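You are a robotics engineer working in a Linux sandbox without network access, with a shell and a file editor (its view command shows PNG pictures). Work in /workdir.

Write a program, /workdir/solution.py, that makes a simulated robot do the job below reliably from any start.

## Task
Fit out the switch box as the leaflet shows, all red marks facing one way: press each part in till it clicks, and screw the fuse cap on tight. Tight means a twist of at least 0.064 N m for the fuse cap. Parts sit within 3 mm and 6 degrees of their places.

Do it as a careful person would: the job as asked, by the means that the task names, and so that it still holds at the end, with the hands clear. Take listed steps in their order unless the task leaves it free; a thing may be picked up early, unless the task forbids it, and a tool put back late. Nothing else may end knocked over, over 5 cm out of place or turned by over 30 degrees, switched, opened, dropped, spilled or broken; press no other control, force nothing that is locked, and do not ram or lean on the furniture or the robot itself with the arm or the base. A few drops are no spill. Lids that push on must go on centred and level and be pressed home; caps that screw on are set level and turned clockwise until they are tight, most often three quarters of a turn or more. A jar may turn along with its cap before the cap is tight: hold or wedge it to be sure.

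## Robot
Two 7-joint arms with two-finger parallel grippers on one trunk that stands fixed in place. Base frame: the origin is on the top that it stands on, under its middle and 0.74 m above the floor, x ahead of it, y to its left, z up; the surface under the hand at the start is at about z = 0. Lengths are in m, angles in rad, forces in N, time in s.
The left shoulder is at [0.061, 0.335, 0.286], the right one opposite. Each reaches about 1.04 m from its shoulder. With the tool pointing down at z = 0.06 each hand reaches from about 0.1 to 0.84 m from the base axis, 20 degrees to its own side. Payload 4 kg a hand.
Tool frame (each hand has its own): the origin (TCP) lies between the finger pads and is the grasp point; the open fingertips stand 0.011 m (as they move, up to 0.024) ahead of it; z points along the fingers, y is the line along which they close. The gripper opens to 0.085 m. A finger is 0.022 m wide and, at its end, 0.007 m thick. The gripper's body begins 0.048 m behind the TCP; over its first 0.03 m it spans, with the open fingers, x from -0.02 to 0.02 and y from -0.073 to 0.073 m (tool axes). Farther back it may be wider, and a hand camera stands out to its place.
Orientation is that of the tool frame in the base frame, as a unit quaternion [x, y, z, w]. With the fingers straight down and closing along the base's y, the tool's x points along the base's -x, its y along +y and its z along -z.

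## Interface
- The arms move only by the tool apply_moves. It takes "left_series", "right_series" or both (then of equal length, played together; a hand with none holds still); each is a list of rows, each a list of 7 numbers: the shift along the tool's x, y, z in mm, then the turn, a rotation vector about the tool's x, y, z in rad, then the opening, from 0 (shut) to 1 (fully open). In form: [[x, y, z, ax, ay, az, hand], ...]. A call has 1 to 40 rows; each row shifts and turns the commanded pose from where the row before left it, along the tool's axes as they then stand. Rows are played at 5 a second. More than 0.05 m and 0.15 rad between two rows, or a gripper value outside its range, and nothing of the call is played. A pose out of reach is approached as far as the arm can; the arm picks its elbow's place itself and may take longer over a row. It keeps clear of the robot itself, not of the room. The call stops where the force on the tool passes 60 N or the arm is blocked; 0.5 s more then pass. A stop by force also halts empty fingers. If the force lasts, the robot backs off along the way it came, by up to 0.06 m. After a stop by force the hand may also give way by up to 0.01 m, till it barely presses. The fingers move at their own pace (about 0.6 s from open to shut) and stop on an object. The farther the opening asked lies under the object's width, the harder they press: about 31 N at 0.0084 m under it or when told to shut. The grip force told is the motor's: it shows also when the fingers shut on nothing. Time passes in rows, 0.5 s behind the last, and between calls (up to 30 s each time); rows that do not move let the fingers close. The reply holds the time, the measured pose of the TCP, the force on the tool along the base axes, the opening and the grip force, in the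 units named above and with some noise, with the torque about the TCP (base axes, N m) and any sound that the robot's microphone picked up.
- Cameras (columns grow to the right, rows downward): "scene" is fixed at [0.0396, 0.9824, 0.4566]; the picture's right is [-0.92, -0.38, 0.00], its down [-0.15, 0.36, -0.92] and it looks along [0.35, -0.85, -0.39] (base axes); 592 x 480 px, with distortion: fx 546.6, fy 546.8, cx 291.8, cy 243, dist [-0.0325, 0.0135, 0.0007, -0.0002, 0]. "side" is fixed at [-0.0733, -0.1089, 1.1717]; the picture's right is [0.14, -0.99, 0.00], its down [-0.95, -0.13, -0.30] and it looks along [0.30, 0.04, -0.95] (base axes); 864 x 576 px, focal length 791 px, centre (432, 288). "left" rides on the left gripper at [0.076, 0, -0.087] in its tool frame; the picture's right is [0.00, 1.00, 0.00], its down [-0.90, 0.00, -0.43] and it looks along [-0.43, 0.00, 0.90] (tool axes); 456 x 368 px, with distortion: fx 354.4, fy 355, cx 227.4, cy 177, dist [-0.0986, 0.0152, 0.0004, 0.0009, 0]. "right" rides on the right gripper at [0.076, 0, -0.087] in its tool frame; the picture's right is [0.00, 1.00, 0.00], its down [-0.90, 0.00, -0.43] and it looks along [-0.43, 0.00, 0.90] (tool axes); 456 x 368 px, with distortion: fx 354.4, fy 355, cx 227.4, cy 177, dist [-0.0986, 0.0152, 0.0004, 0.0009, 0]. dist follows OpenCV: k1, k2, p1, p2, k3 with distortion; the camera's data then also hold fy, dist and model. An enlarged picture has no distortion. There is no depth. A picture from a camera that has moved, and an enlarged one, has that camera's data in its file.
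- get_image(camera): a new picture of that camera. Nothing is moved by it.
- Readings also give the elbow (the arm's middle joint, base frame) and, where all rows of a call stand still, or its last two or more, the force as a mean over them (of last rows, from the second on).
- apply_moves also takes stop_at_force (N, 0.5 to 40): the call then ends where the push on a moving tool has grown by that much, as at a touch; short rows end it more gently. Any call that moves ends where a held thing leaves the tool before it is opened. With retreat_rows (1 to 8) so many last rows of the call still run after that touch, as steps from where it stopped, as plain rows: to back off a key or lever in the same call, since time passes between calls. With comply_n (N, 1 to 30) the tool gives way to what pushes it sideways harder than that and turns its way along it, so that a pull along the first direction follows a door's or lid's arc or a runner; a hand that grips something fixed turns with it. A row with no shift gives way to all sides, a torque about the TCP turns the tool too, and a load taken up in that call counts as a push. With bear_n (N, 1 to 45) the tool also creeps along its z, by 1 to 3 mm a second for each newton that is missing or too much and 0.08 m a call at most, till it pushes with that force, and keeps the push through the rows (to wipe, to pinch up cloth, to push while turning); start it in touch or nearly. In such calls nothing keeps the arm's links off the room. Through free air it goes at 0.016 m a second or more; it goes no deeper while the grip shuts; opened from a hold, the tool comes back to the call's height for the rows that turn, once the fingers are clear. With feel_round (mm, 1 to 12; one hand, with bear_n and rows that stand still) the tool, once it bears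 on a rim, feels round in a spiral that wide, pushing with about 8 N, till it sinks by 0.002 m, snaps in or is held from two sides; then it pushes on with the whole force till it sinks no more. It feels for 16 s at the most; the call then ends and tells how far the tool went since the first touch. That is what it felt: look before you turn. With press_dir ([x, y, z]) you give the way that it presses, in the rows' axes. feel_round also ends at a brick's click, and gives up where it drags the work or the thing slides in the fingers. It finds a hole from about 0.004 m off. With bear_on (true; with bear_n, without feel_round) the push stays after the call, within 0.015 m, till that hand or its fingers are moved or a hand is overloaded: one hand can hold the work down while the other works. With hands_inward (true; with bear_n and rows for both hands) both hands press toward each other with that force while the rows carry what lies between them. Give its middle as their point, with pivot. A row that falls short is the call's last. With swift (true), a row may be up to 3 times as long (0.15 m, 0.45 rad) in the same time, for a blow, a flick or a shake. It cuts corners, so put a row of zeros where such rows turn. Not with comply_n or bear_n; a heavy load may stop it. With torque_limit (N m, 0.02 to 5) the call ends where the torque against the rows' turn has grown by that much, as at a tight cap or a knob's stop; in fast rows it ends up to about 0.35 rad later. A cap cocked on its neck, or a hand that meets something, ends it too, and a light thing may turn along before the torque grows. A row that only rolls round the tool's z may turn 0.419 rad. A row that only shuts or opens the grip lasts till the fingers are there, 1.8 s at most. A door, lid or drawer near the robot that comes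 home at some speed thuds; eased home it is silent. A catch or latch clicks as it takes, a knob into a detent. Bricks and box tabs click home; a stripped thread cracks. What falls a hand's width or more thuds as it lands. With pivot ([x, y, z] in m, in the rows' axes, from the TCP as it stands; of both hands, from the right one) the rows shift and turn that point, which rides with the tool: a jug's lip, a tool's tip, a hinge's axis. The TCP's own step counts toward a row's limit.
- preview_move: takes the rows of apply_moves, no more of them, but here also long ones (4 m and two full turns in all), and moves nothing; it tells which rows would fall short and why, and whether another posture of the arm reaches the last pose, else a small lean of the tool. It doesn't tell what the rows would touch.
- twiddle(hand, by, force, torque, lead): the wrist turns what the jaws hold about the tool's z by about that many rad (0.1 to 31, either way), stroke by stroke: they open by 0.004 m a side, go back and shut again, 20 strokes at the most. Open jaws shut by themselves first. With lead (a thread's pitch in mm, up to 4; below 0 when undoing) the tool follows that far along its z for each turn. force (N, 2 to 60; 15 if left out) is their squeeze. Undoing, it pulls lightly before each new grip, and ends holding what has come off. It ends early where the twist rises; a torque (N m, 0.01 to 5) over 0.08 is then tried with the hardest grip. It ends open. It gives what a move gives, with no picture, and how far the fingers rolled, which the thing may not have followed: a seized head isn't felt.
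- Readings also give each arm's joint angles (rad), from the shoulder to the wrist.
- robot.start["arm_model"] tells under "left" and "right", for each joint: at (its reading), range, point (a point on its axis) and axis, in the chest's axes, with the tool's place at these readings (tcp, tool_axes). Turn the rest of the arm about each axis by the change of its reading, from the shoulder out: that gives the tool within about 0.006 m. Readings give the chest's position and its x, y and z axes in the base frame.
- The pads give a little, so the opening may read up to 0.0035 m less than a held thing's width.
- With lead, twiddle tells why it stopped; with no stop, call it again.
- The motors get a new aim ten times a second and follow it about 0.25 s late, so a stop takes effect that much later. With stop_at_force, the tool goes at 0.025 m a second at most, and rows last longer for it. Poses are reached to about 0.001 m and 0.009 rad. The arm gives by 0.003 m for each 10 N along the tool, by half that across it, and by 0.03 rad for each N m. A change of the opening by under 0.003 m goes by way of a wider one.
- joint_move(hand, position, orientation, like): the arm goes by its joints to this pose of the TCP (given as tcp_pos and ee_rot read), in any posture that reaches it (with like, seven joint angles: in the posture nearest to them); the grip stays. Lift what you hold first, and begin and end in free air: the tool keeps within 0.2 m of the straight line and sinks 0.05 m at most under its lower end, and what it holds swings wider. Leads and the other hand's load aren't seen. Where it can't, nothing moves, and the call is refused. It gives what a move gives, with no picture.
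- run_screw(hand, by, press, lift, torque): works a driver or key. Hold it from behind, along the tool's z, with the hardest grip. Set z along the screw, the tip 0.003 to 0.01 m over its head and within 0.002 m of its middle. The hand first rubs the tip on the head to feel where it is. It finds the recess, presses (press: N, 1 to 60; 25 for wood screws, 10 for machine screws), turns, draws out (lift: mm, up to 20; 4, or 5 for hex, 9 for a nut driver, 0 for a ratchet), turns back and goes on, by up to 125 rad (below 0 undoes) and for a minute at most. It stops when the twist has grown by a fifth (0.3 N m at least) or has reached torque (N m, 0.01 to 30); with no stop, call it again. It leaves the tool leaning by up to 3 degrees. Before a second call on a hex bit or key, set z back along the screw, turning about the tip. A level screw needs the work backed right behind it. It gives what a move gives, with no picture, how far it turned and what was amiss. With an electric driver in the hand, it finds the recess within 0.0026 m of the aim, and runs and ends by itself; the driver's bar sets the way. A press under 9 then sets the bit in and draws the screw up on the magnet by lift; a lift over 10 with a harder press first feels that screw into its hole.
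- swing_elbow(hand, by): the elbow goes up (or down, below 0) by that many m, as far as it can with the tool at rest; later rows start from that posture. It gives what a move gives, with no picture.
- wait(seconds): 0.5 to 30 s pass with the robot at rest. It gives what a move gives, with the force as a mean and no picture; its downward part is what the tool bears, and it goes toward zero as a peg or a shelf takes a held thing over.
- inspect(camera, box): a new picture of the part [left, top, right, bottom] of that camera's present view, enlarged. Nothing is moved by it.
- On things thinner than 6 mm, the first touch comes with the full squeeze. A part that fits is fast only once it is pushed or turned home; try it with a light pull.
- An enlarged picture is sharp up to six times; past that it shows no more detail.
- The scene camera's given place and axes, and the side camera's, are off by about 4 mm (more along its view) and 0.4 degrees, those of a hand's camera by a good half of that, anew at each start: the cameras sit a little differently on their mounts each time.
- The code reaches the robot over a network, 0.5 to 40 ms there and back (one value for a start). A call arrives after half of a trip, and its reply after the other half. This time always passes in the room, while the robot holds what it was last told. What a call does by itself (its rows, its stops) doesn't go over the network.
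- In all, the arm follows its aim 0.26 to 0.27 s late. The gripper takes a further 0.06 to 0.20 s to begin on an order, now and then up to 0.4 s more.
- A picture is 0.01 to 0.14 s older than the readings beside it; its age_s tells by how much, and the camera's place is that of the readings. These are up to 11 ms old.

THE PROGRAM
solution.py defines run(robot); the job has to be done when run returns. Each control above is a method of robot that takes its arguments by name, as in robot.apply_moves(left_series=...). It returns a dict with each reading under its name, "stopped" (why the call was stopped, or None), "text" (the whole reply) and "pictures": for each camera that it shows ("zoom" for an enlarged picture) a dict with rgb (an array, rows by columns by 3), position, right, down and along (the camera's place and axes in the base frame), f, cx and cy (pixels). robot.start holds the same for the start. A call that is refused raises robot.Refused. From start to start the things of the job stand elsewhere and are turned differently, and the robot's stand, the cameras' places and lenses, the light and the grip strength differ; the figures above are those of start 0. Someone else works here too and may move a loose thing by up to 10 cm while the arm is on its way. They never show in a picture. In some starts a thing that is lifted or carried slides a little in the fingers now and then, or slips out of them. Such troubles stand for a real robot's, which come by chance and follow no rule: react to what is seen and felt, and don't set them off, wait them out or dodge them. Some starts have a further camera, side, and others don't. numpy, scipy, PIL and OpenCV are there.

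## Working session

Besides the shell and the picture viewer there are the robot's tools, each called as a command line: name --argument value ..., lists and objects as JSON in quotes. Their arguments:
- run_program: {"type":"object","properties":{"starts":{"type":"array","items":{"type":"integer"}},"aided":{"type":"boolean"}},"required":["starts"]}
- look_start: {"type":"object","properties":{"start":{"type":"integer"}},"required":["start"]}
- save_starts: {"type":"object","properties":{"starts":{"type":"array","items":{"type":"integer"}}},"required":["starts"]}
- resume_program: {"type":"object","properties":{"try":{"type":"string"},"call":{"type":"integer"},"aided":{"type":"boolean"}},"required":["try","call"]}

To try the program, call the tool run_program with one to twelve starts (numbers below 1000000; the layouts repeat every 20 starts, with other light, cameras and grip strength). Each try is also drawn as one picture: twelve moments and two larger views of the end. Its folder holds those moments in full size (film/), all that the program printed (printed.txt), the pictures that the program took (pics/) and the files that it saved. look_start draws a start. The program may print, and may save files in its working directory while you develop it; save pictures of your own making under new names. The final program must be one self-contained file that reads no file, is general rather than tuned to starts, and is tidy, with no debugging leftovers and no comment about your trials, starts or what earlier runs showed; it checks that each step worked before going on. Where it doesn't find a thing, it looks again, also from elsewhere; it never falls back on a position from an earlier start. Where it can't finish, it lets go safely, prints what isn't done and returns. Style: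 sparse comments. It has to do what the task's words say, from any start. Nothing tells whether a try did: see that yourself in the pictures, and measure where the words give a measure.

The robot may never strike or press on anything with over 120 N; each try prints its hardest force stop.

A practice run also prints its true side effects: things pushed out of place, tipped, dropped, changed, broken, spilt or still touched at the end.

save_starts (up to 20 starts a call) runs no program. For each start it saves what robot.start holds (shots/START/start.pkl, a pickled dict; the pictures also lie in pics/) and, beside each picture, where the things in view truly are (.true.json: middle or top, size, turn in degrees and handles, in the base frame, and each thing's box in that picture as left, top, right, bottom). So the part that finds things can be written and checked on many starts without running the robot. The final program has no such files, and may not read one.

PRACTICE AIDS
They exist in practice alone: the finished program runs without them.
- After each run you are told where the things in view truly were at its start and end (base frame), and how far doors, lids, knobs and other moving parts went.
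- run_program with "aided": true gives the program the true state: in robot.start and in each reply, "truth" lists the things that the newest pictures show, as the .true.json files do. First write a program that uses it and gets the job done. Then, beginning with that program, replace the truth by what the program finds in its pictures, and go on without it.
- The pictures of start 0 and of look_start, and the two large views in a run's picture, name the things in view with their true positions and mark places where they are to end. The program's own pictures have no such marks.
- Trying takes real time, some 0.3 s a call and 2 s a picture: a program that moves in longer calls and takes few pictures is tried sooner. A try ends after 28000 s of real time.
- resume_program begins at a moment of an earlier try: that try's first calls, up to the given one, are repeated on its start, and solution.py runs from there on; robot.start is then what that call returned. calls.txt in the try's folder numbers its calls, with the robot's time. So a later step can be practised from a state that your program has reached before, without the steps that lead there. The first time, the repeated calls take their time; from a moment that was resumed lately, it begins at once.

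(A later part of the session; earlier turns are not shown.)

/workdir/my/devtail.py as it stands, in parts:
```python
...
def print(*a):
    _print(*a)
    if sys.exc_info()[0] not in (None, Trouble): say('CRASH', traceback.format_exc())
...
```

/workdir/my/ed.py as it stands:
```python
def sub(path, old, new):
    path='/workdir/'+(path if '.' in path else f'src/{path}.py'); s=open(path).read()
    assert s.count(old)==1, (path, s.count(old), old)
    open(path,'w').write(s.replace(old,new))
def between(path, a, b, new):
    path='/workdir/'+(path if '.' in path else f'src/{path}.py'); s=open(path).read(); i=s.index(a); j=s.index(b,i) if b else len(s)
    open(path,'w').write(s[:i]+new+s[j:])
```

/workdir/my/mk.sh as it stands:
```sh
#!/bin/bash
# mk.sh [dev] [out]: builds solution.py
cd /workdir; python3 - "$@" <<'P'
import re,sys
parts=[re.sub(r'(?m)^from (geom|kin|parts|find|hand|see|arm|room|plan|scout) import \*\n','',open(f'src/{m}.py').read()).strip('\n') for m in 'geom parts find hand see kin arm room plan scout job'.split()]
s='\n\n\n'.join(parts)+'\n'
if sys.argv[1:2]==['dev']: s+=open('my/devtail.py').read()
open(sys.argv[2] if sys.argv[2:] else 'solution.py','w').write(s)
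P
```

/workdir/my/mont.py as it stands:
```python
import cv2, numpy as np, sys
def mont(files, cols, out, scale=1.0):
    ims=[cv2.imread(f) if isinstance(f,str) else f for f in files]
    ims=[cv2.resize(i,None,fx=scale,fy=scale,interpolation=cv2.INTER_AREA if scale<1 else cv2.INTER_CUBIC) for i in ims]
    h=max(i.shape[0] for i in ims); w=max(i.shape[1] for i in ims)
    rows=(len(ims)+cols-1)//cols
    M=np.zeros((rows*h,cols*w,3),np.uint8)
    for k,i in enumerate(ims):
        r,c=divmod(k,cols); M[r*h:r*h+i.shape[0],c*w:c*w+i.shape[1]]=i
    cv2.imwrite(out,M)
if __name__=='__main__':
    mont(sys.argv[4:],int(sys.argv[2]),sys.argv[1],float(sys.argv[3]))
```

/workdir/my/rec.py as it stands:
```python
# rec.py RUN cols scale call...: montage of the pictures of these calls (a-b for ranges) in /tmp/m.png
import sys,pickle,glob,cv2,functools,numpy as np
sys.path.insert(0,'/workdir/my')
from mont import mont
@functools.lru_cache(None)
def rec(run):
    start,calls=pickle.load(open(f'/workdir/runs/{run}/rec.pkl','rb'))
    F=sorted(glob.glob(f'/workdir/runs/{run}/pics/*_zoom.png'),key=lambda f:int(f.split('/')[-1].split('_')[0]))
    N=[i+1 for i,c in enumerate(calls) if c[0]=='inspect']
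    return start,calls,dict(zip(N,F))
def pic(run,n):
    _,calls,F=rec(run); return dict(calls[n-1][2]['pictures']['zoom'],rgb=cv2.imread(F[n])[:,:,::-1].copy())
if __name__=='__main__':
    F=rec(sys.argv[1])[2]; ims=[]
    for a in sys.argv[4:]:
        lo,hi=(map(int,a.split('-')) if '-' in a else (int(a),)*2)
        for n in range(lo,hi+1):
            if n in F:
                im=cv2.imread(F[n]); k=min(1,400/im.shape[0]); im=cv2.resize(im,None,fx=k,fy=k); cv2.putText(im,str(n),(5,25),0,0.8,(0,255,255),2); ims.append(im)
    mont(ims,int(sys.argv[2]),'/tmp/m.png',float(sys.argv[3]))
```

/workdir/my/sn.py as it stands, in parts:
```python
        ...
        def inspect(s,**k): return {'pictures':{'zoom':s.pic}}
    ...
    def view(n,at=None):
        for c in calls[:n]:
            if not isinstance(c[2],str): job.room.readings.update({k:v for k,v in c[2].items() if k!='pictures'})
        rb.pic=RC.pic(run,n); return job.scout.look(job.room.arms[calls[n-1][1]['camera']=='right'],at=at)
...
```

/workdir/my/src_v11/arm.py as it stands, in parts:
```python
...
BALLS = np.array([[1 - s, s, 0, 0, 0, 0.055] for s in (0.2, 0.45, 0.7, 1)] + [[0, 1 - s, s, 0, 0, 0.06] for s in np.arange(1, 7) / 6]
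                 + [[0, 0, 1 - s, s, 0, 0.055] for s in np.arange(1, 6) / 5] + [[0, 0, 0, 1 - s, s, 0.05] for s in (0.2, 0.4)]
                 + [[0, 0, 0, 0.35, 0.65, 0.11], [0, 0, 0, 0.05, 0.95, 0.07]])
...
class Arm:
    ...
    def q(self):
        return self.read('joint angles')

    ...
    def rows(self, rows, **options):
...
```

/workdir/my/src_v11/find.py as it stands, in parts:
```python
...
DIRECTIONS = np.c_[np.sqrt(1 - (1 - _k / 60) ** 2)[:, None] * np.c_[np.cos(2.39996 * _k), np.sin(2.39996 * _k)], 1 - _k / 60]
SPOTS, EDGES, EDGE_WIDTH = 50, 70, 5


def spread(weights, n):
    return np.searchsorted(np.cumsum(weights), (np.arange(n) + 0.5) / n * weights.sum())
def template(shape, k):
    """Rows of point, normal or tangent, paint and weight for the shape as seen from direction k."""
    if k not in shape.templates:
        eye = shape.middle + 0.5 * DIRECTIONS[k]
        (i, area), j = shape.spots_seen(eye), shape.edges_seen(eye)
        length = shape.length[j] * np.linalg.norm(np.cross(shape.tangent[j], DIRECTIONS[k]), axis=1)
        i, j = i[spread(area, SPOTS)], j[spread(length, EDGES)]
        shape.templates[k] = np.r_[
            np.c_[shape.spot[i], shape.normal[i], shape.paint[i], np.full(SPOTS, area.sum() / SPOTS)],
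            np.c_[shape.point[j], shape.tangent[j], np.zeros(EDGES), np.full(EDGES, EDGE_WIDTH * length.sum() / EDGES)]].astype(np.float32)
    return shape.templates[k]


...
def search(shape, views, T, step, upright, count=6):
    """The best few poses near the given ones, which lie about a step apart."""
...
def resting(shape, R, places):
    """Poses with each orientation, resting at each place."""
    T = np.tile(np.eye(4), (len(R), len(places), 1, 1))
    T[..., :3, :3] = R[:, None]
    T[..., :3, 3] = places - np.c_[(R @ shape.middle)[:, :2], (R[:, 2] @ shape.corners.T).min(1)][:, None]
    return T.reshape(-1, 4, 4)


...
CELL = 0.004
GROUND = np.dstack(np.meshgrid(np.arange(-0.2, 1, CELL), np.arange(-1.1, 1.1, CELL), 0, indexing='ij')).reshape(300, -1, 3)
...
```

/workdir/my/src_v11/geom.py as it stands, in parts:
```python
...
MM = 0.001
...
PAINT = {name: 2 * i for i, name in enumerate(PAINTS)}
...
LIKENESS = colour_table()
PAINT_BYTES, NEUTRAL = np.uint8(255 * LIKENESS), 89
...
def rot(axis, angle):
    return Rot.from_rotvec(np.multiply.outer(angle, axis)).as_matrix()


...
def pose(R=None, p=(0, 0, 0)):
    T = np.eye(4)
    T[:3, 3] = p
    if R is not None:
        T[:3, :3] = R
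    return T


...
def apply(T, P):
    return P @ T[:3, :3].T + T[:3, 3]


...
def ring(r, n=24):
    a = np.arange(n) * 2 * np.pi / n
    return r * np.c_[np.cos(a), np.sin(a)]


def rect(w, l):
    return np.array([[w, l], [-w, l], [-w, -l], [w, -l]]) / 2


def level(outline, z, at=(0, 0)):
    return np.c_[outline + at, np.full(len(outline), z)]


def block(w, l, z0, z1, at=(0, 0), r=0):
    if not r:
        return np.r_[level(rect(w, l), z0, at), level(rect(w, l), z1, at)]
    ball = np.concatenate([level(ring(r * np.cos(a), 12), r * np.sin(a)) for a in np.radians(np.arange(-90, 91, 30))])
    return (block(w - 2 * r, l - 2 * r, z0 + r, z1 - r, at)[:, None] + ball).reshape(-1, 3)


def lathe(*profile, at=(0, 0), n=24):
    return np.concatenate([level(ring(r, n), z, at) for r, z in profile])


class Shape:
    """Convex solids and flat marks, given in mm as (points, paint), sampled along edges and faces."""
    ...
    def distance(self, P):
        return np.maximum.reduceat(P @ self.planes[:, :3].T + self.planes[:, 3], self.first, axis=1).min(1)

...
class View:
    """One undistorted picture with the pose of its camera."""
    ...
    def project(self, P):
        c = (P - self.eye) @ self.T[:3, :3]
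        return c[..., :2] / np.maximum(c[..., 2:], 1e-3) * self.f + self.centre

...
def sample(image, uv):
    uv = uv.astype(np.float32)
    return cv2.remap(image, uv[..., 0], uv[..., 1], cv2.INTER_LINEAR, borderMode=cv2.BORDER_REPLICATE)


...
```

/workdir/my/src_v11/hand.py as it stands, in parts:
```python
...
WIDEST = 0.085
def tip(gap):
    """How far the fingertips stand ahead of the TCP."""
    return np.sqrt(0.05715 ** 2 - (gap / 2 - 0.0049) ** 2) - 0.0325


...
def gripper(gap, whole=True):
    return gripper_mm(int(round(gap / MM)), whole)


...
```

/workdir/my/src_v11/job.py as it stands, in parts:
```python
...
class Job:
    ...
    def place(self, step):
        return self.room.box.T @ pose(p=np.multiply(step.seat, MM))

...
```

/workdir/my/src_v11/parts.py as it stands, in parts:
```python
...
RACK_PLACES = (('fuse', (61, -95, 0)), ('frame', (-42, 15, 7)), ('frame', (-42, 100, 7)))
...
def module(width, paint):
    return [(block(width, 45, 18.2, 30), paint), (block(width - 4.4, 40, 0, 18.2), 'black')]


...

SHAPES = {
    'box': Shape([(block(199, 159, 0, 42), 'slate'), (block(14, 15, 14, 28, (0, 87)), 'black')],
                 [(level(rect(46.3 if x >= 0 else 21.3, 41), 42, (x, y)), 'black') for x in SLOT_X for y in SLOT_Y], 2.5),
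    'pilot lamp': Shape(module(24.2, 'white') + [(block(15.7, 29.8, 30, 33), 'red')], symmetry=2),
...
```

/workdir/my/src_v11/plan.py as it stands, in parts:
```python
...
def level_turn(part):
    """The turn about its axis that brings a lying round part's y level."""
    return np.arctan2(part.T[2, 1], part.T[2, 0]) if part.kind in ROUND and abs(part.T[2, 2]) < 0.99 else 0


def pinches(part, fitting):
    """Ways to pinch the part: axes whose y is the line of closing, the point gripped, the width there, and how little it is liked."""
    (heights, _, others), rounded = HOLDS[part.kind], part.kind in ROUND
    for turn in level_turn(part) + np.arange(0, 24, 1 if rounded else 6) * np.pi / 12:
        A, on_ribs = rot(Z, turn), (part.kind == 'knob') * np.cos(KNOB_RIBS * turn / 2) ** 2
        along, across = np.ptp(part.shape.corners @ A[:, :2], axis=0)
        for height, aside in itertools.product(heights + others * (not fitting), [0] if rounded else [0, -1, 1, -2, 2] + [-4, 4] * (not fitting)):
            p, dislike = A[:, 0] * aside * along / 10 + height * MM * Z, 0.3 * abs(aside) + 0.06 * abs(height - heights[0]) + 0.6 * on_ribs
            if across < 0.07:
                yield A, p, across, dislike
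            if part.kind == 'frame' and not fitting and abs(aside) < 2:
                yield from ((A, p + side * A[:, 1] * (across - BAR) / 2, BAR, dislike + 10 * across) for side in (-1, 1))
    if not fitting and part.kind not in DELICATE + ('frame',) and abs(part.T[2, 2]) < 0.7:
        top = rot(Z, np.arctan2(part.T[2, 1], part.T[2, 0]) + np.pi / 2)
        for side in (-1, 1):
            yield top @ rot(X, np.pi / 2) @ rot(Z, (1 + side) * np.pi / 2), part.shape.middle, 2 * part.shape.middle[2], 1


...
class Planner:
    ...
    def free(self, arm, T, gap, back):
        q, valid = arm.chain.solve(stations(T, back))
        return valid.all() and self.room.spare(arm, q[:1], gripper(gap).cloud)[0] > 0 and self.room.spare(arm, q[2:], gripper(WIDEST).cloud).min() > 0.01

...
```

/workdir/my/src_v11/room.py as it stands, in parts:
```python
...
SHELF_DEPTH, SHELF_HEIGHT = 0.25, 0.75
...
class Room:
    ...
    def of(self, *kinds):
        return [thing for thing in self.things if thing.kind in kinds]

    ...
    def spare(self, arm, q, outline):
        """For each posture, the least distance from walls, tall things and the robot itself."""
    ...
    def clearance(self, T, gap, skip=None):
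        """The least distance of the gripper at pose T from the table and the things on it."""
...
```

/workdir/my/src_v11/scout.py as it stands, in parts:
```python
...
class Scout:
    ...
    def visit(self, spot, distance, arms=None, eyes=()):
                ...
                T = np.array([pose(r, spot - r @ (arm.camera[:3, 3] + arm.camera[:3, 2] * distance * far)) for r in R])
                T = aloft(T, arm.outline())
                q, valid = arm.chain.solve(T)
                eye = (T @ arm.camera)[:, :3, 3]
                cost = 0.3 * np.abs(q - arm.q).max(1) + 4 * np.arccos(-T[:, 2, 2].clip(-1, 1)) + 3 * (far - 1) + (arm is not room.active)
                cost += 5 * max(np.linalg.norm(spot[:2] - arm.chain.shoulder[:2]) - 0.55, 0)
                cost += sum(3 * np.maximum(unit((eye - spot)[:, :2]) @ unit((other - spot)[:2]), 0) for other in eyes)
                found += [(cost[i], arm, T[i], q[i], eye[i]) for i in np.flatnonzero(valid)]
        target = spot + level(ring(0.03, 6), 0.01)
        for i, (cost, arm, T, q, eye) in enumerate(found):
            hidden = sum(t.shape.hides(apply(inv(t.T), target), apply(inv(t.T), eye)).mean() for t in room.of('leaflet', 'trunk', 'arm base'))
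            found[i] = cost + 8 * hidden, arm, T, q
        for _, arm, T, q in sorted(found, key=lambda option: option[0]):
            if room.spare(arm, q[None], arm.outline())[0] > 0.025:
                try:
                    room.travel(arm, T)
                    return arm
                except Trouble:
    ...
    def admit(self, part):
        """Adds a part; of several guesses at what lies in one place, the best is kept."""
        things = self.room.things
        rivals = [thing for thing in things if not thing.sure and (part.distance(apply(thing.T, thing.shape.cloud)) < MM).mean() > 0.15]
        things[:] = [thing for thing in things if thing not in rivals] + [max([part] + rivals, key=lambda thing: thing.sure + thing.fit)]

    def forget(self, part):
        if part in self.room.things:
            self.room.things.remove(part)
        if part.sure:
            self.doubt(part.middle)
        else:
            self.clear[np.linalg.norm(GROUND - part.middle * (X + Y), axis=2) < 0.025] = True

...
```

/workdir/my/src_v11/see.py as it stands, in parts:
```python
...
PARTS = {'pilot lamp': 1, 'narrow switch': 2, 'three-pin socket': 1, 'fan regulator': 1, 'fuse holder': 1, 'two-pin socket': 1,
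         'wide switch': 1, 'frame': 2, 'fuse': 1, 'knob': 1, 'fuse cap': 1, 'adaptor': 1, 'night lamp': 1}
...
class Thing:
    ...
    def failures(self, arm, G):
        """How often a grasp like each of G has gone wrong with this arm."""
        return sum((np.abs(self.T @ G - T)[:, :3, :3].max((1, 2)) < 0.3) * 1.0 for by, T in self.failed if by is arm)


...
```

```bash
cd /workdir/my; export OMP_NUM_THREADS=1 OPENBLAS_NUM_THREADS=1; awk '$1>=373 && $1<=440' ../runs/039_start135/log.txt | grep -E "plan|PUT|TROUBLE|done|SURE" | cut -c1-130 | head -30; python3 - <<'E'
import rec as RC, numpy as np
from scipy.spatial.transform import Rotation as R
np.set_printoptions(precision=2,suppress=True,linewidth=200)
start,calls,F=RC.rec('039_start135')
for n in range(358,376):
    name,k,r=calls[n-1]
    if name=='joint_move': print(n,k['hand'],np.array(k['position']),'z',R.from_quat(k['orientation']).as_matrix()[:,2],np.array(k['like']),r if isinstance(r,str) else np.array(r['right_joint angles']))
print(np.array(calls[358][2]['left_tcp_pos']),np.array(calls[358][2]['left_elbow']))
E
```

```text
 373  648.4 TROUBLE joint_move refused: it found no way there; nothing moved
 373  648.4 TROUBLE no clear way
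 373  648.4 PUT wide switch [366.6  97.6  31.3] yaw -106.1 tilt 173.5
 386  674.3 see wide switch mid [367.9  97.2  14.6] yaw -106.6 tilt 173.9 fit 0.88 v2 SURE
 387  674.3 plan direct None
 387  674.3 plan STAGE None
 387  674.3 plan STAGE right cost 5.7 lean 135 goal [352.  228.   26.5]
 390  682.4 see wide switch mid [368.2  97.   13.5] yaw -106.5 tilt 173.8 fit 0.86 v3 SURE
 397  693.5 PUT wide switch [352.  228.   26.5] yaw 45.0 tilt 90.0
 409  725.6 see wide switch mid [345.2 236.3  24.4] yaw -133.0 tilt 81.2 fit 0.91 v2 SURE
 410  725.6 plan direct None
 410  725.6 plan STAGE right cost 4.2 lean 75 goal [335.9 235.9  10.8]
 412  734.0 see wide switch mid [345.1 236.3  24.6] yaw -133.0 tilt 81.0 fit 0.84 v3 SURE
 419  744.7 PUT wide switch [335.9 235.9  10.8] yaw 135.0 tilt 20.0
 430  773.7 see wide switch mid [334.1 234.1  21. ] yaw 135.5 tilt 0.0 fit 0.89 v1 SURE
 431  773.7 plan direct right cost 0.2 lean 0 goal [ 400.1 -102.8   24.4]
 433  786.0 see wide switch mid [334.5 234.1  21. ] yaw 135.5 tilt 0.0 fit 0.94 v1 SURE
360 right [0.38 0.1  0.25] z [-0.6   0.17 -0.78] [ 0.64  0.86  0.    0.93 -0.52  1.77 -0.92] [ 0.63  0.86 -0.02  0.93 -0.52  1.77 -0.92]
361 right [0.32 0.22 0.16] z [ 0.5   0.5  -0.71] [ 1.3   0.59 -0.    1.95 -1.29 -0.37  0.89] it found no way there; nothing moved
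362 right [ 0.22 -0.08  0.33] z [-0. -0. -1.] [ 1.   -0.01  0.    1.81  0.    1.34 -0.02] [ 0.93 -0.01 -0.07  1.81 -0.    1.34 -0.02]
363 right [0.32 0.22 0.16] z [ 0.5   0.5  -0.71] [ 1.3   0.59 -0.    1.95 -1.29 -0.37  0.89] it found no way there; nothing moved
364 right [ 0.22 -0.08  0.33] z [-0. -0. -1.] [ 1.   -0.01  0.    1.81  0.    1.34  0.44] [ 0.92 -0.01 -0.08  1.81  0.    1.34  0.43]
365 right [0.32 0.22 0.16] z [ 0.5   0.5  -0.71] [ 1.3   0.59 -0.    1.95 -1.29 -0.37  0.89] it found no way there; nothing moved
366 right [ 0.32 -0.19  0.33] z [-0.  0. -1.] [ 0.5  -0.01  0.    1.81  0.    1.34  0.66] [ 0.66 -0.02  0.16  1.82  0.    1.34  0.66]
367 right [0.32 0.22 0.16] z [ 0.5   0.5  -0.71] [ 1.3   0.59 -0.    1.95 -1.29 -0.37  0.89] it found no way there; nothing moved
368 right [ 0.22 -0.08  0.33] z [-0. -0. -1.] [ 1.   -0.01  0.    1.81  0.    1.34  0.77] [ 0.89 -0.01 -0.1   1.81 -0.01  1.34  0.78]
369 right [0.32 0.22 0.16] z [ 0.5   0.5  -0.71] [ 1.3   0.59 -0.    1.95 -1.29 -0.37  0.89] it found no way there; nothing moved
370 right [ 0.22 -0.08  0.41] z [-0.  0. -1.] [ 1.   -0.03  0.    1.58 -0.    1.6   0.77] [ 0.89 -0.03 -0.11  1.58 -0.01  1.6   0.78]
371 right [0.32 0.22 0.16] z [ 0.5   0.5  -0.71] [ 1.3   0.59 -0.    1.95 -1.29 -0.37  0.89] it found no way there; nothing moved
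372 right [ 0.36 -0.33  0.33] z [-0.  0. -1.] [ 0.   -0.01  0.    1.81  0.    1.34  0.83] [ 0.37 -0.02  0.36  1.82  0.01  1.34  0.83]
373 right [0.32 0.22 0.16] z [ 0.5   0.5  -0.71] [ 1.3   0.59 -0.    1.95 -1.29 -0.37  0.89] it found no way there; nothing moved
374 right [0.38 0.09 0.17] z [-0.6   0.17 -0.78] [ 0.63  0.93  0.    1.05 -0.51  1.61 -0.82] [ 0.63  0.93 -0.01  1.05 -0.51  1.61 -0.82]
375 right [0.38 0.09 0.07] z [-0.6   0.17 -0.78] [ 0.63  1.07  0.    1.12 -0.52  1.43 -0.72] [ 0.63  1.07 -0.01  1.12 -0.51  1.43 -0.72]
[0.29 0.45 0.33] [0.02 0.32 0.71]
```

```bash
cd /workdir; awk 'length>130{print FILENAME":"FNR": "$0}' src/*.py; awk 'length>120' src/*.py | wc -l; cat src/kin.py; sed -n 110,152p src/geom.py
```

```text
src/arm.py:8: BALLS = np.array([[1 - s, s, 0, 0, 0, 0.055] for s in (0.2, 0.45, 0.7, 1)] + [[0, 1 - s, s, 0, 0, 0.06] for s in np.arange(1, 7) / 6]
src/arm.py:123:             uv = x * (1 + self.lens.get('dist', [0])[0] * (x ** 2).sum(1, keepdims=True)) * self.lens['f'] + [self.lens['cx'], self.lens['cy']]
src/arm.py:126:         return View(self.robot.inspect(camera=self.hand, box=[int(v) for v in (*low, *high)])['pictures']['zoom'], self.mount, self.gain)
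src/find.py:21:             np.c_[shape.point[j], shape.tangent[j], np.zeros(EDGES), np.full(EDGES, EDGE_WIDTH * length.sum() / EDGES)]].astype(np.float32)
src/find.py:43:         u, v = (np.clip((xy[:, a] * view.f + view.centre[a] + 0.5) * shrink + 1, 0, maps.shape[1 - a] - 1).astype(int) for a in (0, 1))
src/find.py:121:     marks = area * np.isin(paint, [PAINT[name] + steep for name in ('red', 'yellow', 'hole') for steep in (0, 1)] + [PAINT['brass']])
src/geom.py:48:         mean, spread = model[:3] * (1 - steep * np.float32([0.14, 0.3, 0.3])), np.hypot(model[3:], steep * np.float32([0.25, 0.3, 0.04]))
src/geom.py:275:         m, maps = np.dstack([np.uint8(255 * strength[..., None] * np.maximum(np.cos(turn), 0) ** 2), PAINT_BYTES[self.colour]]), []
src/geom.py:362:             rows.append((np.c_[pull, np.cross(P - middle, pull), -pull @ R, -np.cross(P - view.eye, pull) @ R], miss, sure * seen))
src/job.py:13: PRESS = {kind: (37, 30) for kind in PARTS} | {'frame': (50, 10), 'fuse': (0, 31.7), 'knob': (0, 16.5), 'adaptor': (10, 48), 'night lamp': (0, 61)}
src/job.py:116:         """Takes up a part so that it can be fitted, and gives the arm; or else moves it, or what is in the way, to a better place."""
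src/job.py:182:         """Brings the empty hand to a height over a grasp of a fitted part, going by a new picture of the box; gives the grasp's pose."""
src/job.py:216:         G = np.array([pose(rot(Z, turn + k * np.pi) @ rot(Y, lean) @ DOWN) @ pose(p=-tip(gap) * Z) for k in (0, 1) for lean in (0, 0.2, -0.2)])
src/kin.py:54:         ok = (np.linalg.norm(err, axis=1) < 1e-3) & (q > self.range[:, 0] + margin).all(1) & (q < self.range[:, 1] - margin).all(1)
src/parts.py:29:     return Shape(module(49.2, 'white') + [(lathe((3, 30), (3, 41)), 'steel')], dots + [(level(ring(1.9, 12), 30, (0, 19.8)), 'red')])
src/parts.py:33:     solids = [(block(7, 154, 0, 7, (x, 57)), 'grey') for x in (-102, 18)] + [(lathe((9.1, 0), (9.1, 12.2), at=RACK_PLACES[0][1][:2]), 'black')]
src/parts.py:54:     'fuse holder': Shape(module(24.0, 'black') + [(lathe((6.7, 30), (6.7, 36)), 'brass')], [(level(ring(4.4, 16), 36), 'bore')], symmetry=2),
src/parts.py:58:     'knob': Shape([(lathe((14.9, 0), (14.9, 12), (14.3, 15.3), (13.3, 16.5), n=32), 'lead')], [(level(rect(3, 10.7), 16.9, (0, 6.7)), 'red')]),
src/parts.py:59:     'fuse cap': Shape([(lathe((11, 0), (11, 18.5), (9, 20), n=32), 'black')], [(level(ring(6.1, 16), 20), 'yellow')], symmetry=12),
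src/parts.py:61:     'night lamp': Shape([(block(40, 33.8, 16, 36, r=2.6), 'white'), (lathe((14, 36), (15.2, 47), (12.6, 55.6), (6.6, 61)), 'green')]
src/parts.py:67:     'trunk': Shape([(points, 'unknown') for points in (lathe((51, 0), (51, 46)), lathe((40, 46), (40, 92)), block(190, 60, 90, 112, (-23, 0)),
src/plan.py:23:     """Ways to pinch the part: axes whose y is the line of closing, the point gripped, the width there, and how little it is liked."""
src/plan.py:28:         for height, aside in itertools.product(heights + others * (not fitting), [0] if rounded else [0, -1, 1, -2, 2] + [-4, 4] * (not fitting)):
src/plan.py:29:             p, dislike = A[:, 0] * aside * along / 10 + height * MM * Z, 0.3 * abs(aside) + 0.06 * abs(height - heights[0]) + 0.6 * on_ribs
src/plan.py:67:     """How awkward it is to work at about each tool pose and to come to it from back along the tool; infinite if it can't be done."""
src/plan.py:68:     _, first, like = np.unique((T[:, :3] * [30, 30, 30, 40]).round().reshape(-1, 12), axis=0, return_index=True, return_inverse=True)
src/plan.py:90:         return valid.all() and self.room.spare(arm, q[:1], gripper(gap).cloud)[0] > 0 and self.room.spare(arm, q[2:], gripper(WIDEST).cloud).min() > 0.01
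src/plan.py:98:         return max(((gap, min(shut, self.room.clearance(T, gap))) for gap in across + np.array([0.02, 0.014, 0.008])), key=lambda o: min(o[1], 0.006))
src/plan.py:102:         return all(self.room.clearance(T, gap, part) > least for gap in (across - 0.003, across + 0.007)) and self.free(arm, T, across, 0.05)
src/plan.py:116:         cost = [dislike + strain(arm, part.T @ G, STAND_OFF) + 0.3 * (arm is not self.room.active) + part.failures(arm, G) for arm in self.room.arms]
src/plan.py:152:         """Poses, tilted by any of the angles, in which the part can be put down on free ground that both arms reach, and their costs."""
src/plan.py:159:         cost = 5 * np.maximum(np.abs(reach - 0.46) - 0.17, 0).sum(0) + 10 * np.maximum(0.06 - space, 0) + np.where(space < 0.01, np.inf, 0)
src/plan.py:162:         R, goals, costs = (rot(Z, np.arange(8) * np.pi / 4)[:, None] @ attitudes @ rot(Z, -level_turn(part))).reshape(-1, 3, 3), [], []
src/plan.py:171:         """A plan to put the part down on free ground: the right way up, else on its side, else upside down. It may tip the last bit."""
src/room.py:75:         room = [back - 0.01 - x, y - right - 0.01, left + 0.05 - y, np.maximum(back - SHELF_DEPTH - x, SHELF_HEIGHT - z), z - 0.03 + (r == 0)]
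src/room.py:81:         room.append((np.linalg.norm(P[:, :, None] - balls[:, None, :8], axis=3) - BALLS[:8, 5]).min(2) - 0.015 + (np.arange(len(r)) < 8))
src/room.py:118:             mixed = rng.dirichlet([1, 1, 1], count) @ [*known[:2], hubs[4]] + rng.normal(0, [0.5, 0.3, 0, 0.3, 0.1, 0.3, 0.2], (count, 7))
src/scout.py:12:     return tuple(np.moveaxis(((P - GROUND[0, 0]) / CELL)[..., :2].round().astype(int).clip(0, np.array(GROUND.shape[:2]) - 1), -1, 0))
src/scout.py:39:         for shape, T, _ in view.blockers[:1] + [(t.shape, t.T, 0) for t in others if t.kind in ('trunk', 'arm base') or t is arm.held]:
src/scout.py:58:                 cost = 0.3 * np.abs(q - arm.q).max(1) + 4 * np.arccos(-T[:, 2, 2].clip(-1, 1)) + 3 * (far - 1) + (arm is not room.active)
src/scout.py:64:             hidden = sum(t.shape.hides(apply(inv(t.T), target), apply(inv(t.T), eye)).mean() for t in room.of('leaflet', 'trunk', 'arm base'))
src/scout.py:213:         rivals = [thing for thing in things if not thing.sure and (part.distance(apply(thing.T, thing.shape.cloud)) < MM).mean() > 0.15]
src/scout.py:214:         things[:] = [thing for thing in things if thing not in rivals] + [max([part] + rivals, key=lambda thing: thing.sure + thing.fit)]
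src/scout.py:237:             borne = any(((t.distance(foot - MM * Z) < 0) & (t.distance(foot + MM * Z) > 0)).any() for t in self.room.of('tray', 'rack', 'box'))
src/see.py:72:                 claimed &= np.max([LIKENESS[view.colour, PAINT[p]] for p in ('cream', 'red', 'green', 'yellow', 'brown')], 0) < 0.95
src/see.py:103:             places = (places[::len(places) // 100 + 1, None] + np.r_[level(ring(0.027, 16), 0), level(ring(0.027, 16), 0.009)]).reshape(-1, 3)
src/see.py:106:         T, score = search(shape, views, resting(shape, R, np.random.default_rng(0).permutation(places)[:500000 // len(R)]), step, upright)
src/see.py:135:     redness = np.log(sample(view.rgb, view.project(apply(T, np.dstack([face, np.full(radius.shape, 0.0169)])))) + 12) @ [1, -0.5, -0.5]
109
from geom import *


class Chain:
    """Kinematics of one arm, for many postures at once."""

    def __init__(self, model, chest):
        self.range = np.array(model['range'])
        self.axis, self.point = np.array(model['axis'], float), np.array(model['point']) + chest
        self.axis /= np.linalg.norm(self.axis, axis=1)[:, None]
        self.tool = pose(Rot.from_matrix(np.array(model['tool_axes']).T).as_matrix(), np.array(model['tcp']) + chest)
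        links = self.links(-np.array([model['at']]))[0]
        self.point = np.einsum('jab,jb->ja', links[:, :3, :3], self.point) + links[:, :3, 3]
        self.axis = np.einsum('jab,jb->ja', links[:, :3, :3], self.axis)
        self.tool = links[6] @ self.tool
        self.sign = np.sign(self.axis[:, 1] + self.axis[:, 2])
        self.shoulder = np.r_[self.point[0, :2], self.point[1, 2]]
        self.upper, self.fore, self.hand = np.diff([*self.point[[1, 3, 5], 2], self.tool[2, 3]])

    def links(self, q):
        out, T = np.empty((len(q), 7, 4, 4)), np.eye(4)
        for j in range(7):
            E = np.tile(np.eye(4), (len(q), 1, 1))
            E[:, :3, :3] = rot(self.axis[j], q[:, j])
            E[:, :3, 3] = self.point[j] - E[:, :3, :3] @ self.point[j]
            out[:, j] = T = T @ E
        return out

    def solve(self, T, margin=0.04):
        """Elbow-up postures for tool poses T, and which of them keep the margin from the joints' limits."""
        w = T[:, :3, 3] - self.hand * T[:, :3, 2] - self.shoulder
        d = np.linalg.norm(w, axis=1)
        a, b = self.upper, self.fore
        q = np.zeros((len(T), 7))
        q[:, 0] = np.arctan2(w[:, 1], w[:, 0])
        q[:, 3] = np.arccos(np.clip((d * d - a * a - b * b) / (2 * a * b), -0.9, 0.99))
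        q[:, 1] = np.arccos(w[:, 2] / d) - np.arctan2(b * np.sin(q[:, 3]), a + b * np.cos(q[:, 3]))
        W = (rot(Z, q[:, 0]) @ rot(Y, q[:, 1] + q[:, 3])).transpose(0, 2, 1) @ T[:, :3, :3] @ self.tool[:3, :3].T
        q[:, 4] = np.arctan(W[:, 1, 2] / (W[:, 0, 2] + 1e-12))
        W = rot(Z, -q[:, 4]) @ W
        q[:, 5] = np.arctan2(W[:, 0, 2], W[:, 2, 2])
        q[:, 6] = np.arctan2(W[:, 1, 0], W[:, 1, 1])
        q *= self.sign
        for _ in range(5):
            L = self.links(q)
            now = L[:, 6] @ self.tool
            err = np.c_[T[:, :3, 3] - now[:, :3, 3],
                        0.3 * Rot.from_matrix(T[:, :3, :3] @ now[:, :3, :3].transpose(0, 2, 1)).as_rotvec()]
            ax = np.einsum('njab,jb->nja', L[:, :, :3, :3], self.axis)
            pt = np.einsum('njab,jb->nja', L[:, :, :3, :3], self.point) + L[:, :, :3, 3]
            J = np.concatenate([np.cross(ax, now[:, None, :3, 3] - pt), 0.3 * ax], 2)
            q += (J @ np.linalg.solve(J.transpose(0, 2, 1) @ J + 1e-5 * np.eye(6), err[..., None]))[..., 0]
        q[:, 6] = (q[:, 6] + np.pi) % (2 * np.pi) - np.pi
        ok = (np.linalg.norm(err, axis=1) < 1e-3) & (q > self.range[:, 0] + margin).all(1) & (q < self.range[:, 1] - margin).all(1)
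        return q, ok
    ball = np.concatenate([level(ring(r * np.cos(a), 12), r * np.sin(a)) for a in np.radians(np.arange(-90, 91, 30))])
    return (block(w - 2 * r, l - 2 * r, z0 + r, z1 - r, at)[:, None] + ball).reshape(-1, 3)


def lathe(*profile, at=(0, 0), n=24):
    return np.concatenate([level(ring(r, n), z, at) for r, z in profile])


class Shape:
    """Convex solids and flat marks, given in mm as (points, paint), sampled along edges and faces."""

    def __init__(self, solids, marks=(), step=1.0, symmetry=1):
        self.solids, self.marks, self.symmetry = list(solids), list(marks), symmetry
        edges, faces, planes = [], [], []
        rng = np.random.default_rng(0)

        def add_edge(a, b, left, right, crease):
            n = max(1, round(np.linalg.norm(b - a) / step))
            points = a + np.outer((np.arange(n) + 0.5) / n, b - a)
            edges.append(np.c_[points, np.tile([*unit(b - a), *left, *right, crease, np.linalg.norm(b - a) / n], (n, 1))])

        for points, paint in solids:
            hull = ConvexHull(points)
            normal = hull.equations[:, :3]
            planes.append(np.unique(hull.equations.round(6), axis=0) * [1, 1, 1, MM])
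            bend = np.einsum('nd,nkd->nk', normal, normal[hull.neighbors])
            for i, k in np.argwhere((bend < 0.9999) & (hull.neighbors > np.arange(len(bend))[:, None])):
                add_edge(*points[np.delete(hull.simplices[i], k)], normal[i], normal[hull.neighbors[i, k]], bend[i, k] < 0.6)
            tri = points[hull.simplices]
            area = np.linalg.norm(np.cross(tri[:, 1] - tri[:, 0], tri[:, 2] - tri[:, 0]), axis=1) / 2
            n = int(area.sum() / (3 * step) ** 2) + 1
            pick = np.searchsorted(np.cumsum(area), (np.arange(n) + 0.5) / n * area.sum())
            spots = np.einsum('nk,nkd->nd', rng.dirichlet([1, 1, 1], n), tri[pick])
            faces.append(np.c_[spots, normal[pick], np.tile([area.sum() / n, PAINT[paint]], (n, 1))])
        faces = np.concatenate(faces)
        for outline, paint in marks:
            ahead, middle = np.roll(outline, -1, axis=0), outline.mean(0)
            up = np.cross(outline - middle, ahead - middle).sum(0) / 2
            area, up = np.linalg.norm(up), unit(up)
            for a, b in zip(outline, ahead):
                add_edge(a, b, up, up, True)
            faces = faces[(np.abs((faces[:, :3] - middle) @ up) > 0.6)
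                          | (np.cross(ahead - outline, faces[:, None, :3] - outline) @ up < 0).any(1)]
```

```bash
cd /workdir/my; export OMP_NUM_THREADS=1 OPENBLAS_NUM_THREADS=1; cat > /tmp/tidy.py <<'E'
import sys; sys.path.insert(0,'/workdir/my')
from ed import *
sub('arm', """(0.2, 0.45, 0.7, 1)] + [[0, 1 - s, s, 0, 0, 0.06] for s in np.arange(1, 7) / 6]
                 + [[0, 0, 1 - s, s, 0, 0.055] for s in np.arange(1, 6) / 5] + [[0,""", """(0.2, 0.45, 0.7, 1)]
                 + [[0, 1 - s, s, 0, 0, 0.06] for s in np.arange(1, 7) / 6]
                 + [[0, 0, 1 - s, s, 0, 0.055] for s in np.arange(1, 6) / 5]
                 + [[0,""")
sub('arm', """            uv = x * (1 + self.lens.get('dist', [0])[0] * (x ** 2).sum(1, keepdims=True)) * self.lens['f'] + [""",
"""            x *= 1 + self.lens.get('dist', [0])[0] * (x ** 2).sum(1, keepdims=True)
            uv = x * self.lens['f'] + [""")
sub('arm', """        return View(self.robot.inspect(camera=self.hand, box=[int(v) for v in (*low, *high)])['pictures']['zoom'], self.mount, self.gain)
""", """        reply = self.robot.inspect(camera=self.hand, box=[int(v) for v in (*low, *high)])
        return View(reply['pictures']['zoom'], self.mount, self.gain)
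""")
between('find', "        shape.templates[k] = np.r_[", "    return shape.templates[k]", """        spots = np.c_[shape.spot[i], shape.normal[i], shape.paint[i], np.full(SPOTS, area.sum() / SPOTS)]
        edges = np.c_[shape.point[j], shape.tangent[j], np.zeros(EDGES), np.full(EDGES, EDGE_WIDTH * length.sum() / EDGES)]
        shape.templates[k] = np.r_[spots, edges].astype(np.float32)
""")
sub('find', """maps.shape[1 - a] - 1).astype(int) for a in (0, 1))""", """maps.shape[1 - a] - 1).astype(int)
                for a in (0, 1))""")
sub('find', """np.isin(paint, [PAINT[name] + steep for name in ('red', 'yellow', 'hole') for steep in (0, 1)] + [PAINT['brass']])""", """np.isin(paint, MARKS)""")
sub('find', """SPOTS, EDGES, EDGE_WIDTH = 50, 70, 5
""", """SPOTS, EDGES, EDGE_WIDTH = 50, 70, 5
# Paints of the small features that tell parts apart.
MARKS = [PAINT[name] + steep for name in ('red', 'yellow', 'hole') for steep in (0, 1)] + [PAINT['brass']]
""")
sub('geom', """        mean, spread = model[:3] * (1 - steep * np.float32([0.14, 0.3, 0.3])), np.hypot(""", """        mean = model[:3] * (1 - steep * np.float32([0.14, 0.3, 0.3]))
        spread = np.hypot(""")
sub('geom', """        m, maps = np.dstack([np.uint8(255 * strength[..., None] * np.maximum(np.cos(turn), 0) ** 2), PAINT_BYTES[self.colour]]), []
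""", """        edges = np.uint8(255 * strength[..., None] * np.maximum(np.cos(turn), 0) ** 2)
        m, maps = np.dstack([edges, PAINT_BYTES[self.colour]]), []
""")
sub('geom', """            rows.append((np.c_[pull, np.cross(P - middle, pull), -pull @ R, -np.cross(P - view.eye, pull) @ R], miss, sure * seen))
""", """            slopes = np.c_[pull, np.cross(P - middle, pull), -pull @ R, -np.cross(P - view.eye, pull) @ R]
            rows.append((slopes, miss, sure * seen))
""")
sub('job', """for kind in PARTS} | {'frame': (50, 10),""", """for kind in PARTS} | {
    'frame': (50, 10),""")
sub('job', """Takes up a part so that it can be fitted, and gives the arm; or else moves it, or what is in the way, to a better place.""",
 """Takes up a part for fitting and gives the arm; or else moves it, or what is in the way, to a better place.""")
sub('job', """Brings the empty hand to a height over a grasp of a fitted part, going by a new picture of the box; gives the grasp's pose.""",
 """Brings the empty hand over a grasp of a fitted part, going by a new picture of the box; gives the grasp's pose.""")
sub('job', """pose(p=-tip(gap) * Z) for k in (0, 1)""", """pose(p=-tip(gap) * Z)
                      for k in (0, 1)""")
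sub('kin', """        ok = (np.linalg.norm(err, axis=1) < 1e-3) & (q > self.range[:, 0] + margin).all(1) & (q < self.range[:, 1] - margin).all(1)
        return q, ok
""", """        within = (q > self.range[:, 0] + margin) & (q < self.range[:, 1] - margin)
        return q, (np.linalg.norm(err, axis=1) < 1e-3) & within.all(1)
""")
sub('parts', """    return Shape(module(49.2, 'white') + [(lathe((3, 30), (3, 41)), 'steel')], dots + [(level(ring(1.9, 12), 30, (0, 19.8)), 'red')])
""", """    dots.append((level(ring(1.9, 12), 30, (0, 19.8)), 'red'))
    return Shape(module(49.2, 'white') + [(lathe((3, 30), (3, 41)), 'steel')], dots)
""")
sub('parts', """for x in (-102, 18)] + [(lathe((9.1, 0), (9.1, 12.2), at=RACK_PLACES[0][1][:2]), 'black')]
""", """for x in (-102, 18)]
    solids.append((lathe((9.1, 0), (9.1, 12.2), at=RACK_PLACES[0][1][:2]), 'black'))
""")
sub('parts', """'brass')], [(level(ring(4.4, 16), 36)""", """'brass')],
                         [(level(ring(4.4, 16), 36)""")
sub('parts', """'lead')], [(level(rect(3, 10.7)""", """'lead')],
                  [(level(rect(3, 10.7)""")
sub('parts', """n=32), 'black')], [(level(ring(6.1""", """n=32), 'black')],
                      [(level(ring(6.1""")
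sub('parts', """'white'), (lathe((14, 36), (15.2, 47), (12.6, 55.6), (6.6, 61)), 'green')]
                        + pins""", """'white'),
                         (lathe((14, 36), (15.2, 47), (12.6, 55.6), (6.6, 61)), 'green')] + pins""")
between('parts', "    'trunk': Shape(", "    'arm base'", "    'trunk': trunk(),\n")
sub('parts', """

SHAPES = {""", """

def trunk():
    mast = np.r_[level(ring(19, 12), 110, (-8, 0)), level(ring(19, 12), 800, (-215, 0))]
    solids = lathe((51, 0), (51, 46)), lathe((40, 46), (40, 92)), block(190, 60, 90, 112, (-23, 0)), mast
    return Shape([(points, 'unknown') for points in solids], step=3)


SHAPES = {""")
sub('plan', """axes whose y is the line of closing, the point gripped, the width there, and how little it is liked.""", """axes whose y is the line of closing, the point gripped, the width there, and a cost.""")
sub('plan', """    for turn in level_turn(part) + np.arange(""", """    asides = [0] if rounded else [0, -1, 1, -2, 2] + [-4, 4] * (not fitting)
    for turn in level_turn(part) + np.arange(""")
sub('plan', """(not fitting), [0] if rounded else [0, -1, 1, -2, 2] + [-4, 4] * (not fitting)):
            p, dislike = A[:, 0] * aside * along / 10 + height * MM * Z, 0.3""", """(not fitting), asides):
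            p = A[:, 0] * aside * along / 10 + height * MM * Z
            dislike = 0.3""")
sub('plan', """How awkward it is to work at about each tool pose and to come to it from back along the tool; infinite if it can't be done.""",
 """How awkward it is to work at each tool pose and to come to it from back along the tool; infinite if impossible.""")
sub('plan', """    _, first, like = np.unique((T[:, :3] * [30, 30, 30, 40]).round().reshape(-1, 12), axis=0,""", """    rough = (T[:, :3] * [30, 30, 30, 40]).round().reshape(-1, 12)
    _, first, like = np.unique(rough, axis=0,""")
sub('plan', """        return valid.all() and self.room.spare(arm, q[:1], gripper(gap).cloud)[0] > 0 and self.room.spare(arm, q[2:], gripper(WIDEST).cloud).min() > 0.01
""", """        return (valid.all() and self.room.spare(arm, q[:1], gripper(gap).cloud)[0] > 0
                and self.room.spare(arm, q[2:], gripper(WIDEST).cloud).min() > 0.01)
""")
sub('plan', """        return max(((gap, min(shut, self.room.clearance(T, gap))) for gap in across + np.array([0.02, 0.014, 0.008])), key=lambda o: min(o[1], 0.006))
""", """        openings = [(gap, min(shut, self.room.clearance(T, gap))) for gap in across + np.array([0.02, 0.014, 0.008])]
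        return max(openings, key=lambda option: min(option[1], 0.006))
""")
sub('plan', """        return all(self.room.clearance(T, gap, part) > least for gap in (across - 0.003, across + 0.007)) and self.free(arm, T, across, 0.05)
""", """        return (all(self.room.clearance(T, gap, part) > least for gap in (across - 0.003, across + 0.007))
                and self.free(arm, T, across, 0.05))
""")
sub('plan', """ + part.failures(arm, G) for arm in self.room.arms]""", """ + part.failures(arm, G)
                for arm in self.room.arms]""")
sub('plan', """Poses, tilted by any of the angles, in which the part can be put down on free ground that both arms reach, and their costs.""",
 """Poses with any of the tilts in which the part can be put on free ground that both arms reach, and their costs.""")
sub('plan', """ + np.where(space < 0.01, np.inf, 0)
        cost += np.linalg.norm(spots - room.box.middle, axis=1)
""", """
        cost += np.where(space < 0.01, np.inf, np.linalg.norm(spots - room.box.middle, axis=1))
""")
sub('plan', """        R, goals, costs = (rot(Z, np.arange(8) * np.pi / 4)[:, None] @ attitudes @ rot(Z, -level_turn(part))).reshape(-1, 3, 3), [], []
""", """        R = (rot(Z, np.arange(8) * np.pi / 4)[:, None] @ attitudes @ rot(Z, -level_turn(part))).reshape(-1, 3, 3)
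        goals, costs = [], []
""")
sub('plan', """A plan to put the part down on free ground: the right way up, else on its side, else upside down. It may tip the last bit.""",
 """A plan to put the part on free ground: upright, else on its side, else upside down. It may tip the last bit.""")
sub('room', """left + 0.05 - y, np.maximum(back - SHELF_DEPTH - x, SHELF_HEIGHT - z), z - 0.03 + (r == 0)]""", """left + 0.05 - y, z - 0.03 + (r == 0),
                np.maximum(back - SHELF_DEPTH - x, SHELF_HEIGHT - z)]""")
sub('room', """        room.append((np.linalg.norm(P[:, :, None] - balls[:, None, :8], axis=3) - BALLS[:8, 5]).min(2) - 0.015 + (np.arange(len(r)) < 8))
""", """        own = (np.linalg.norm(P[:, :, None] - balls[:, None, :8], axis=3) - BALLS[:8, 5]).min(2)
        room.append(own - 0.015 + (np.arange(len(r)) < 8))
""")
sub('room', """hubs[4]] + rng.normal(0,""", """hubs[4]]
            mixed += rng.normal(0,""")
sub('scout', """    return tuple(np.moveaxis(((P - GROUND[0, 0]) / CELL)[..., :2].round().astype(int).clip(0, np.array(GROUND.shape[:2]) - 1), -1, 0))
""", """    index = ((P - GROUND[0, 0]) / CELL)[..., :2].round().astype(int)
    return tuple(np.moveaxis(index.clip(0, np.array(GROUND.shape[:2]) - 1), -1, 0))
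""")
sub('scout', """        for shape, T, _ in view.blockers[:1] + [(t.shape, t.T, 0) for t in others if t.kind in ('trunk', 'arm base') or t is arm.held]:
""", """        own = [(thing.shape, thing.T, 0) for thing in others if thing.kind in ('trunk', 'arm base') or thing is arm.held]
        for shape, T, _ in view.blockers[:1] + own:
""")
sub('scout', """ + 3 * (far - 1) + (arm is not room.active)
                cost += 5 * max(np.linalg.norm(spot[:2] - arm.chain.shoulder[:2]) - 0.55, 0)
""", """ + 3 * (far - 1)
                cost += (arm is not room.active) + 5 * max(np.linalg.norm(spot[:2] - arm.chain.shoulder[:2]) - 0.55, 0)
""")
sub('scout', """        target = spot + level(ring(0.03, 6), 0.01)
""", """        target, tall = spot + level(ring(0.03, 6), 0.01), room.of('leaflet', 'trunk', 'arm base')
""")
sub('scout', """.mean() for t in room.of('leaflet', 'trunk', 'arm base'))""", """.mean() for t in tall)""")
between('scout', "        things = self.room.things\n        rivals", "    def forget(", """        rivals = [thing for thing in self.room.things
                  if not thing.sure and (part.distance(apply(thing.T, thing.shape.cloud)) < MM).mean() > 0.15]
        best = max([part] + rivals, key=lambda thing: thing.sure + thing.fit)
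        self.room.things = [thing for thing in self.room.things if thing not in rivals] + [best]

""")
sub('scout', """> 0)).any() for t in self.room.of('tray', 'rack', 'box'))""", """> 0)).any()
                        for t in self.room.of('tray', 'rack', 'box'))""")
sub('see', """                claimed &= np.max([LIKENESS[view.colour, PAINT[p]] for p in ('cream', 'red', 'green', 'yellow', 'brown')], 0) < 0.95
""", """                for paint in ('cream', 'red', 'green', 'yellow', 'brown'):
                    claimed &= LIKENESS[view.colour, PAINT[paint]] < 0.95
""")
sub('see', """            places = (places[::len(places) // 100 + 1, None] + np.r_[level(ring(0.027, 16), 0), level(ring(0.027, 16), 0.009)]).reshape(-1, 3)
""", """            places = (places[::len(places) // 100 + 1, None] + lathe((0.027, 0), (0.027, 0.009), n=16)).reshape(-1, 3)
""")
sub('see', """        T, score = search(shape, views, resting(shape, R, np.random.default_rng(0).permutation(places)[:500000 // len(R)]), step, upright)
""", """        places = np.random.default_rng(0).permutation(places)[:500000 // len(R)]
        T, score = search(shape, views, resting(shape, R, places), step, upright)
""")
sub('see', """    redness = np.log(sample(view.rgb, view.project(apply(T, np.dstack([face, np.full(radius.shape, 0.0169)])))) + 12) @ [1, -0.5, -0.5]
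""", """    top = apply(T, np.dstack([face, np.full(radius.shape, 0.0169)]))
    redness = np.log(sample(view.rgb, view.project(top)) + 12) @ [1, -0.5, -0.5]
""")
E
python3 /tmp/tidy.py && awk 'length>130{print FILENAME":"FNR}' ../src/*.py; (DEV_RUN=039_start135 timeout 550 python3 replay.py 039_start135 660 > /tmp/a.txt 2>&1 & DEV_RUN=039_start121 timeout 550 python3 replay.py 039_start121 520 > /tmp/b.txt 2>&1; wait); tail -n 5 /tmp/a.txt /tmp/b.txt | cut -c1-150
```

```text
==> /tmp/a.txt <==
 663 1196.2    apply l {'bear_n': 3} [ 349.4 -105.4   83.7] F [2.0, -1.2, 2.7] gap 0.034 heard: pop
 664 1197.3    apply l  [ 348.8 -104.9   82.2] F [0.0, -0.2, 0.2] gap 0.0408 heard: snap
 667 1199.4 seated True [-0.3 -0.1 -0.1] [ 0.   0.1 -0.2] fit 0.83
 667 1199.4 done night lamp (0, -42, 38) clicks 13
 668 1204.2 end cpu 103 rss 473 /workdir/my

==> /tmp/b.txt <==
 521  884.8 in True True [0.2 1.  0.4] [ 0.  -0.2 -0. ]
 522  886.2    apply r {'bear_n': 3} [361.1  75.2  83.4] F [2.1, 2.2, 3.3] gap 0.0399 
 526  889.9 seated True [ 0.5 -0.6 -0.2] [-0.3  0.   0.1] fit 0.78
 526  889.9 done night lamp (0, -42, 38) clicks 13
 527  893.9 end cpu 82 rss 567 /workdir/my
```

```bash
cd /workdir; my/mk.sh dev; rm -rf my/src_v12; cp -r src my/src_v12
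```

```text
(no output)
```

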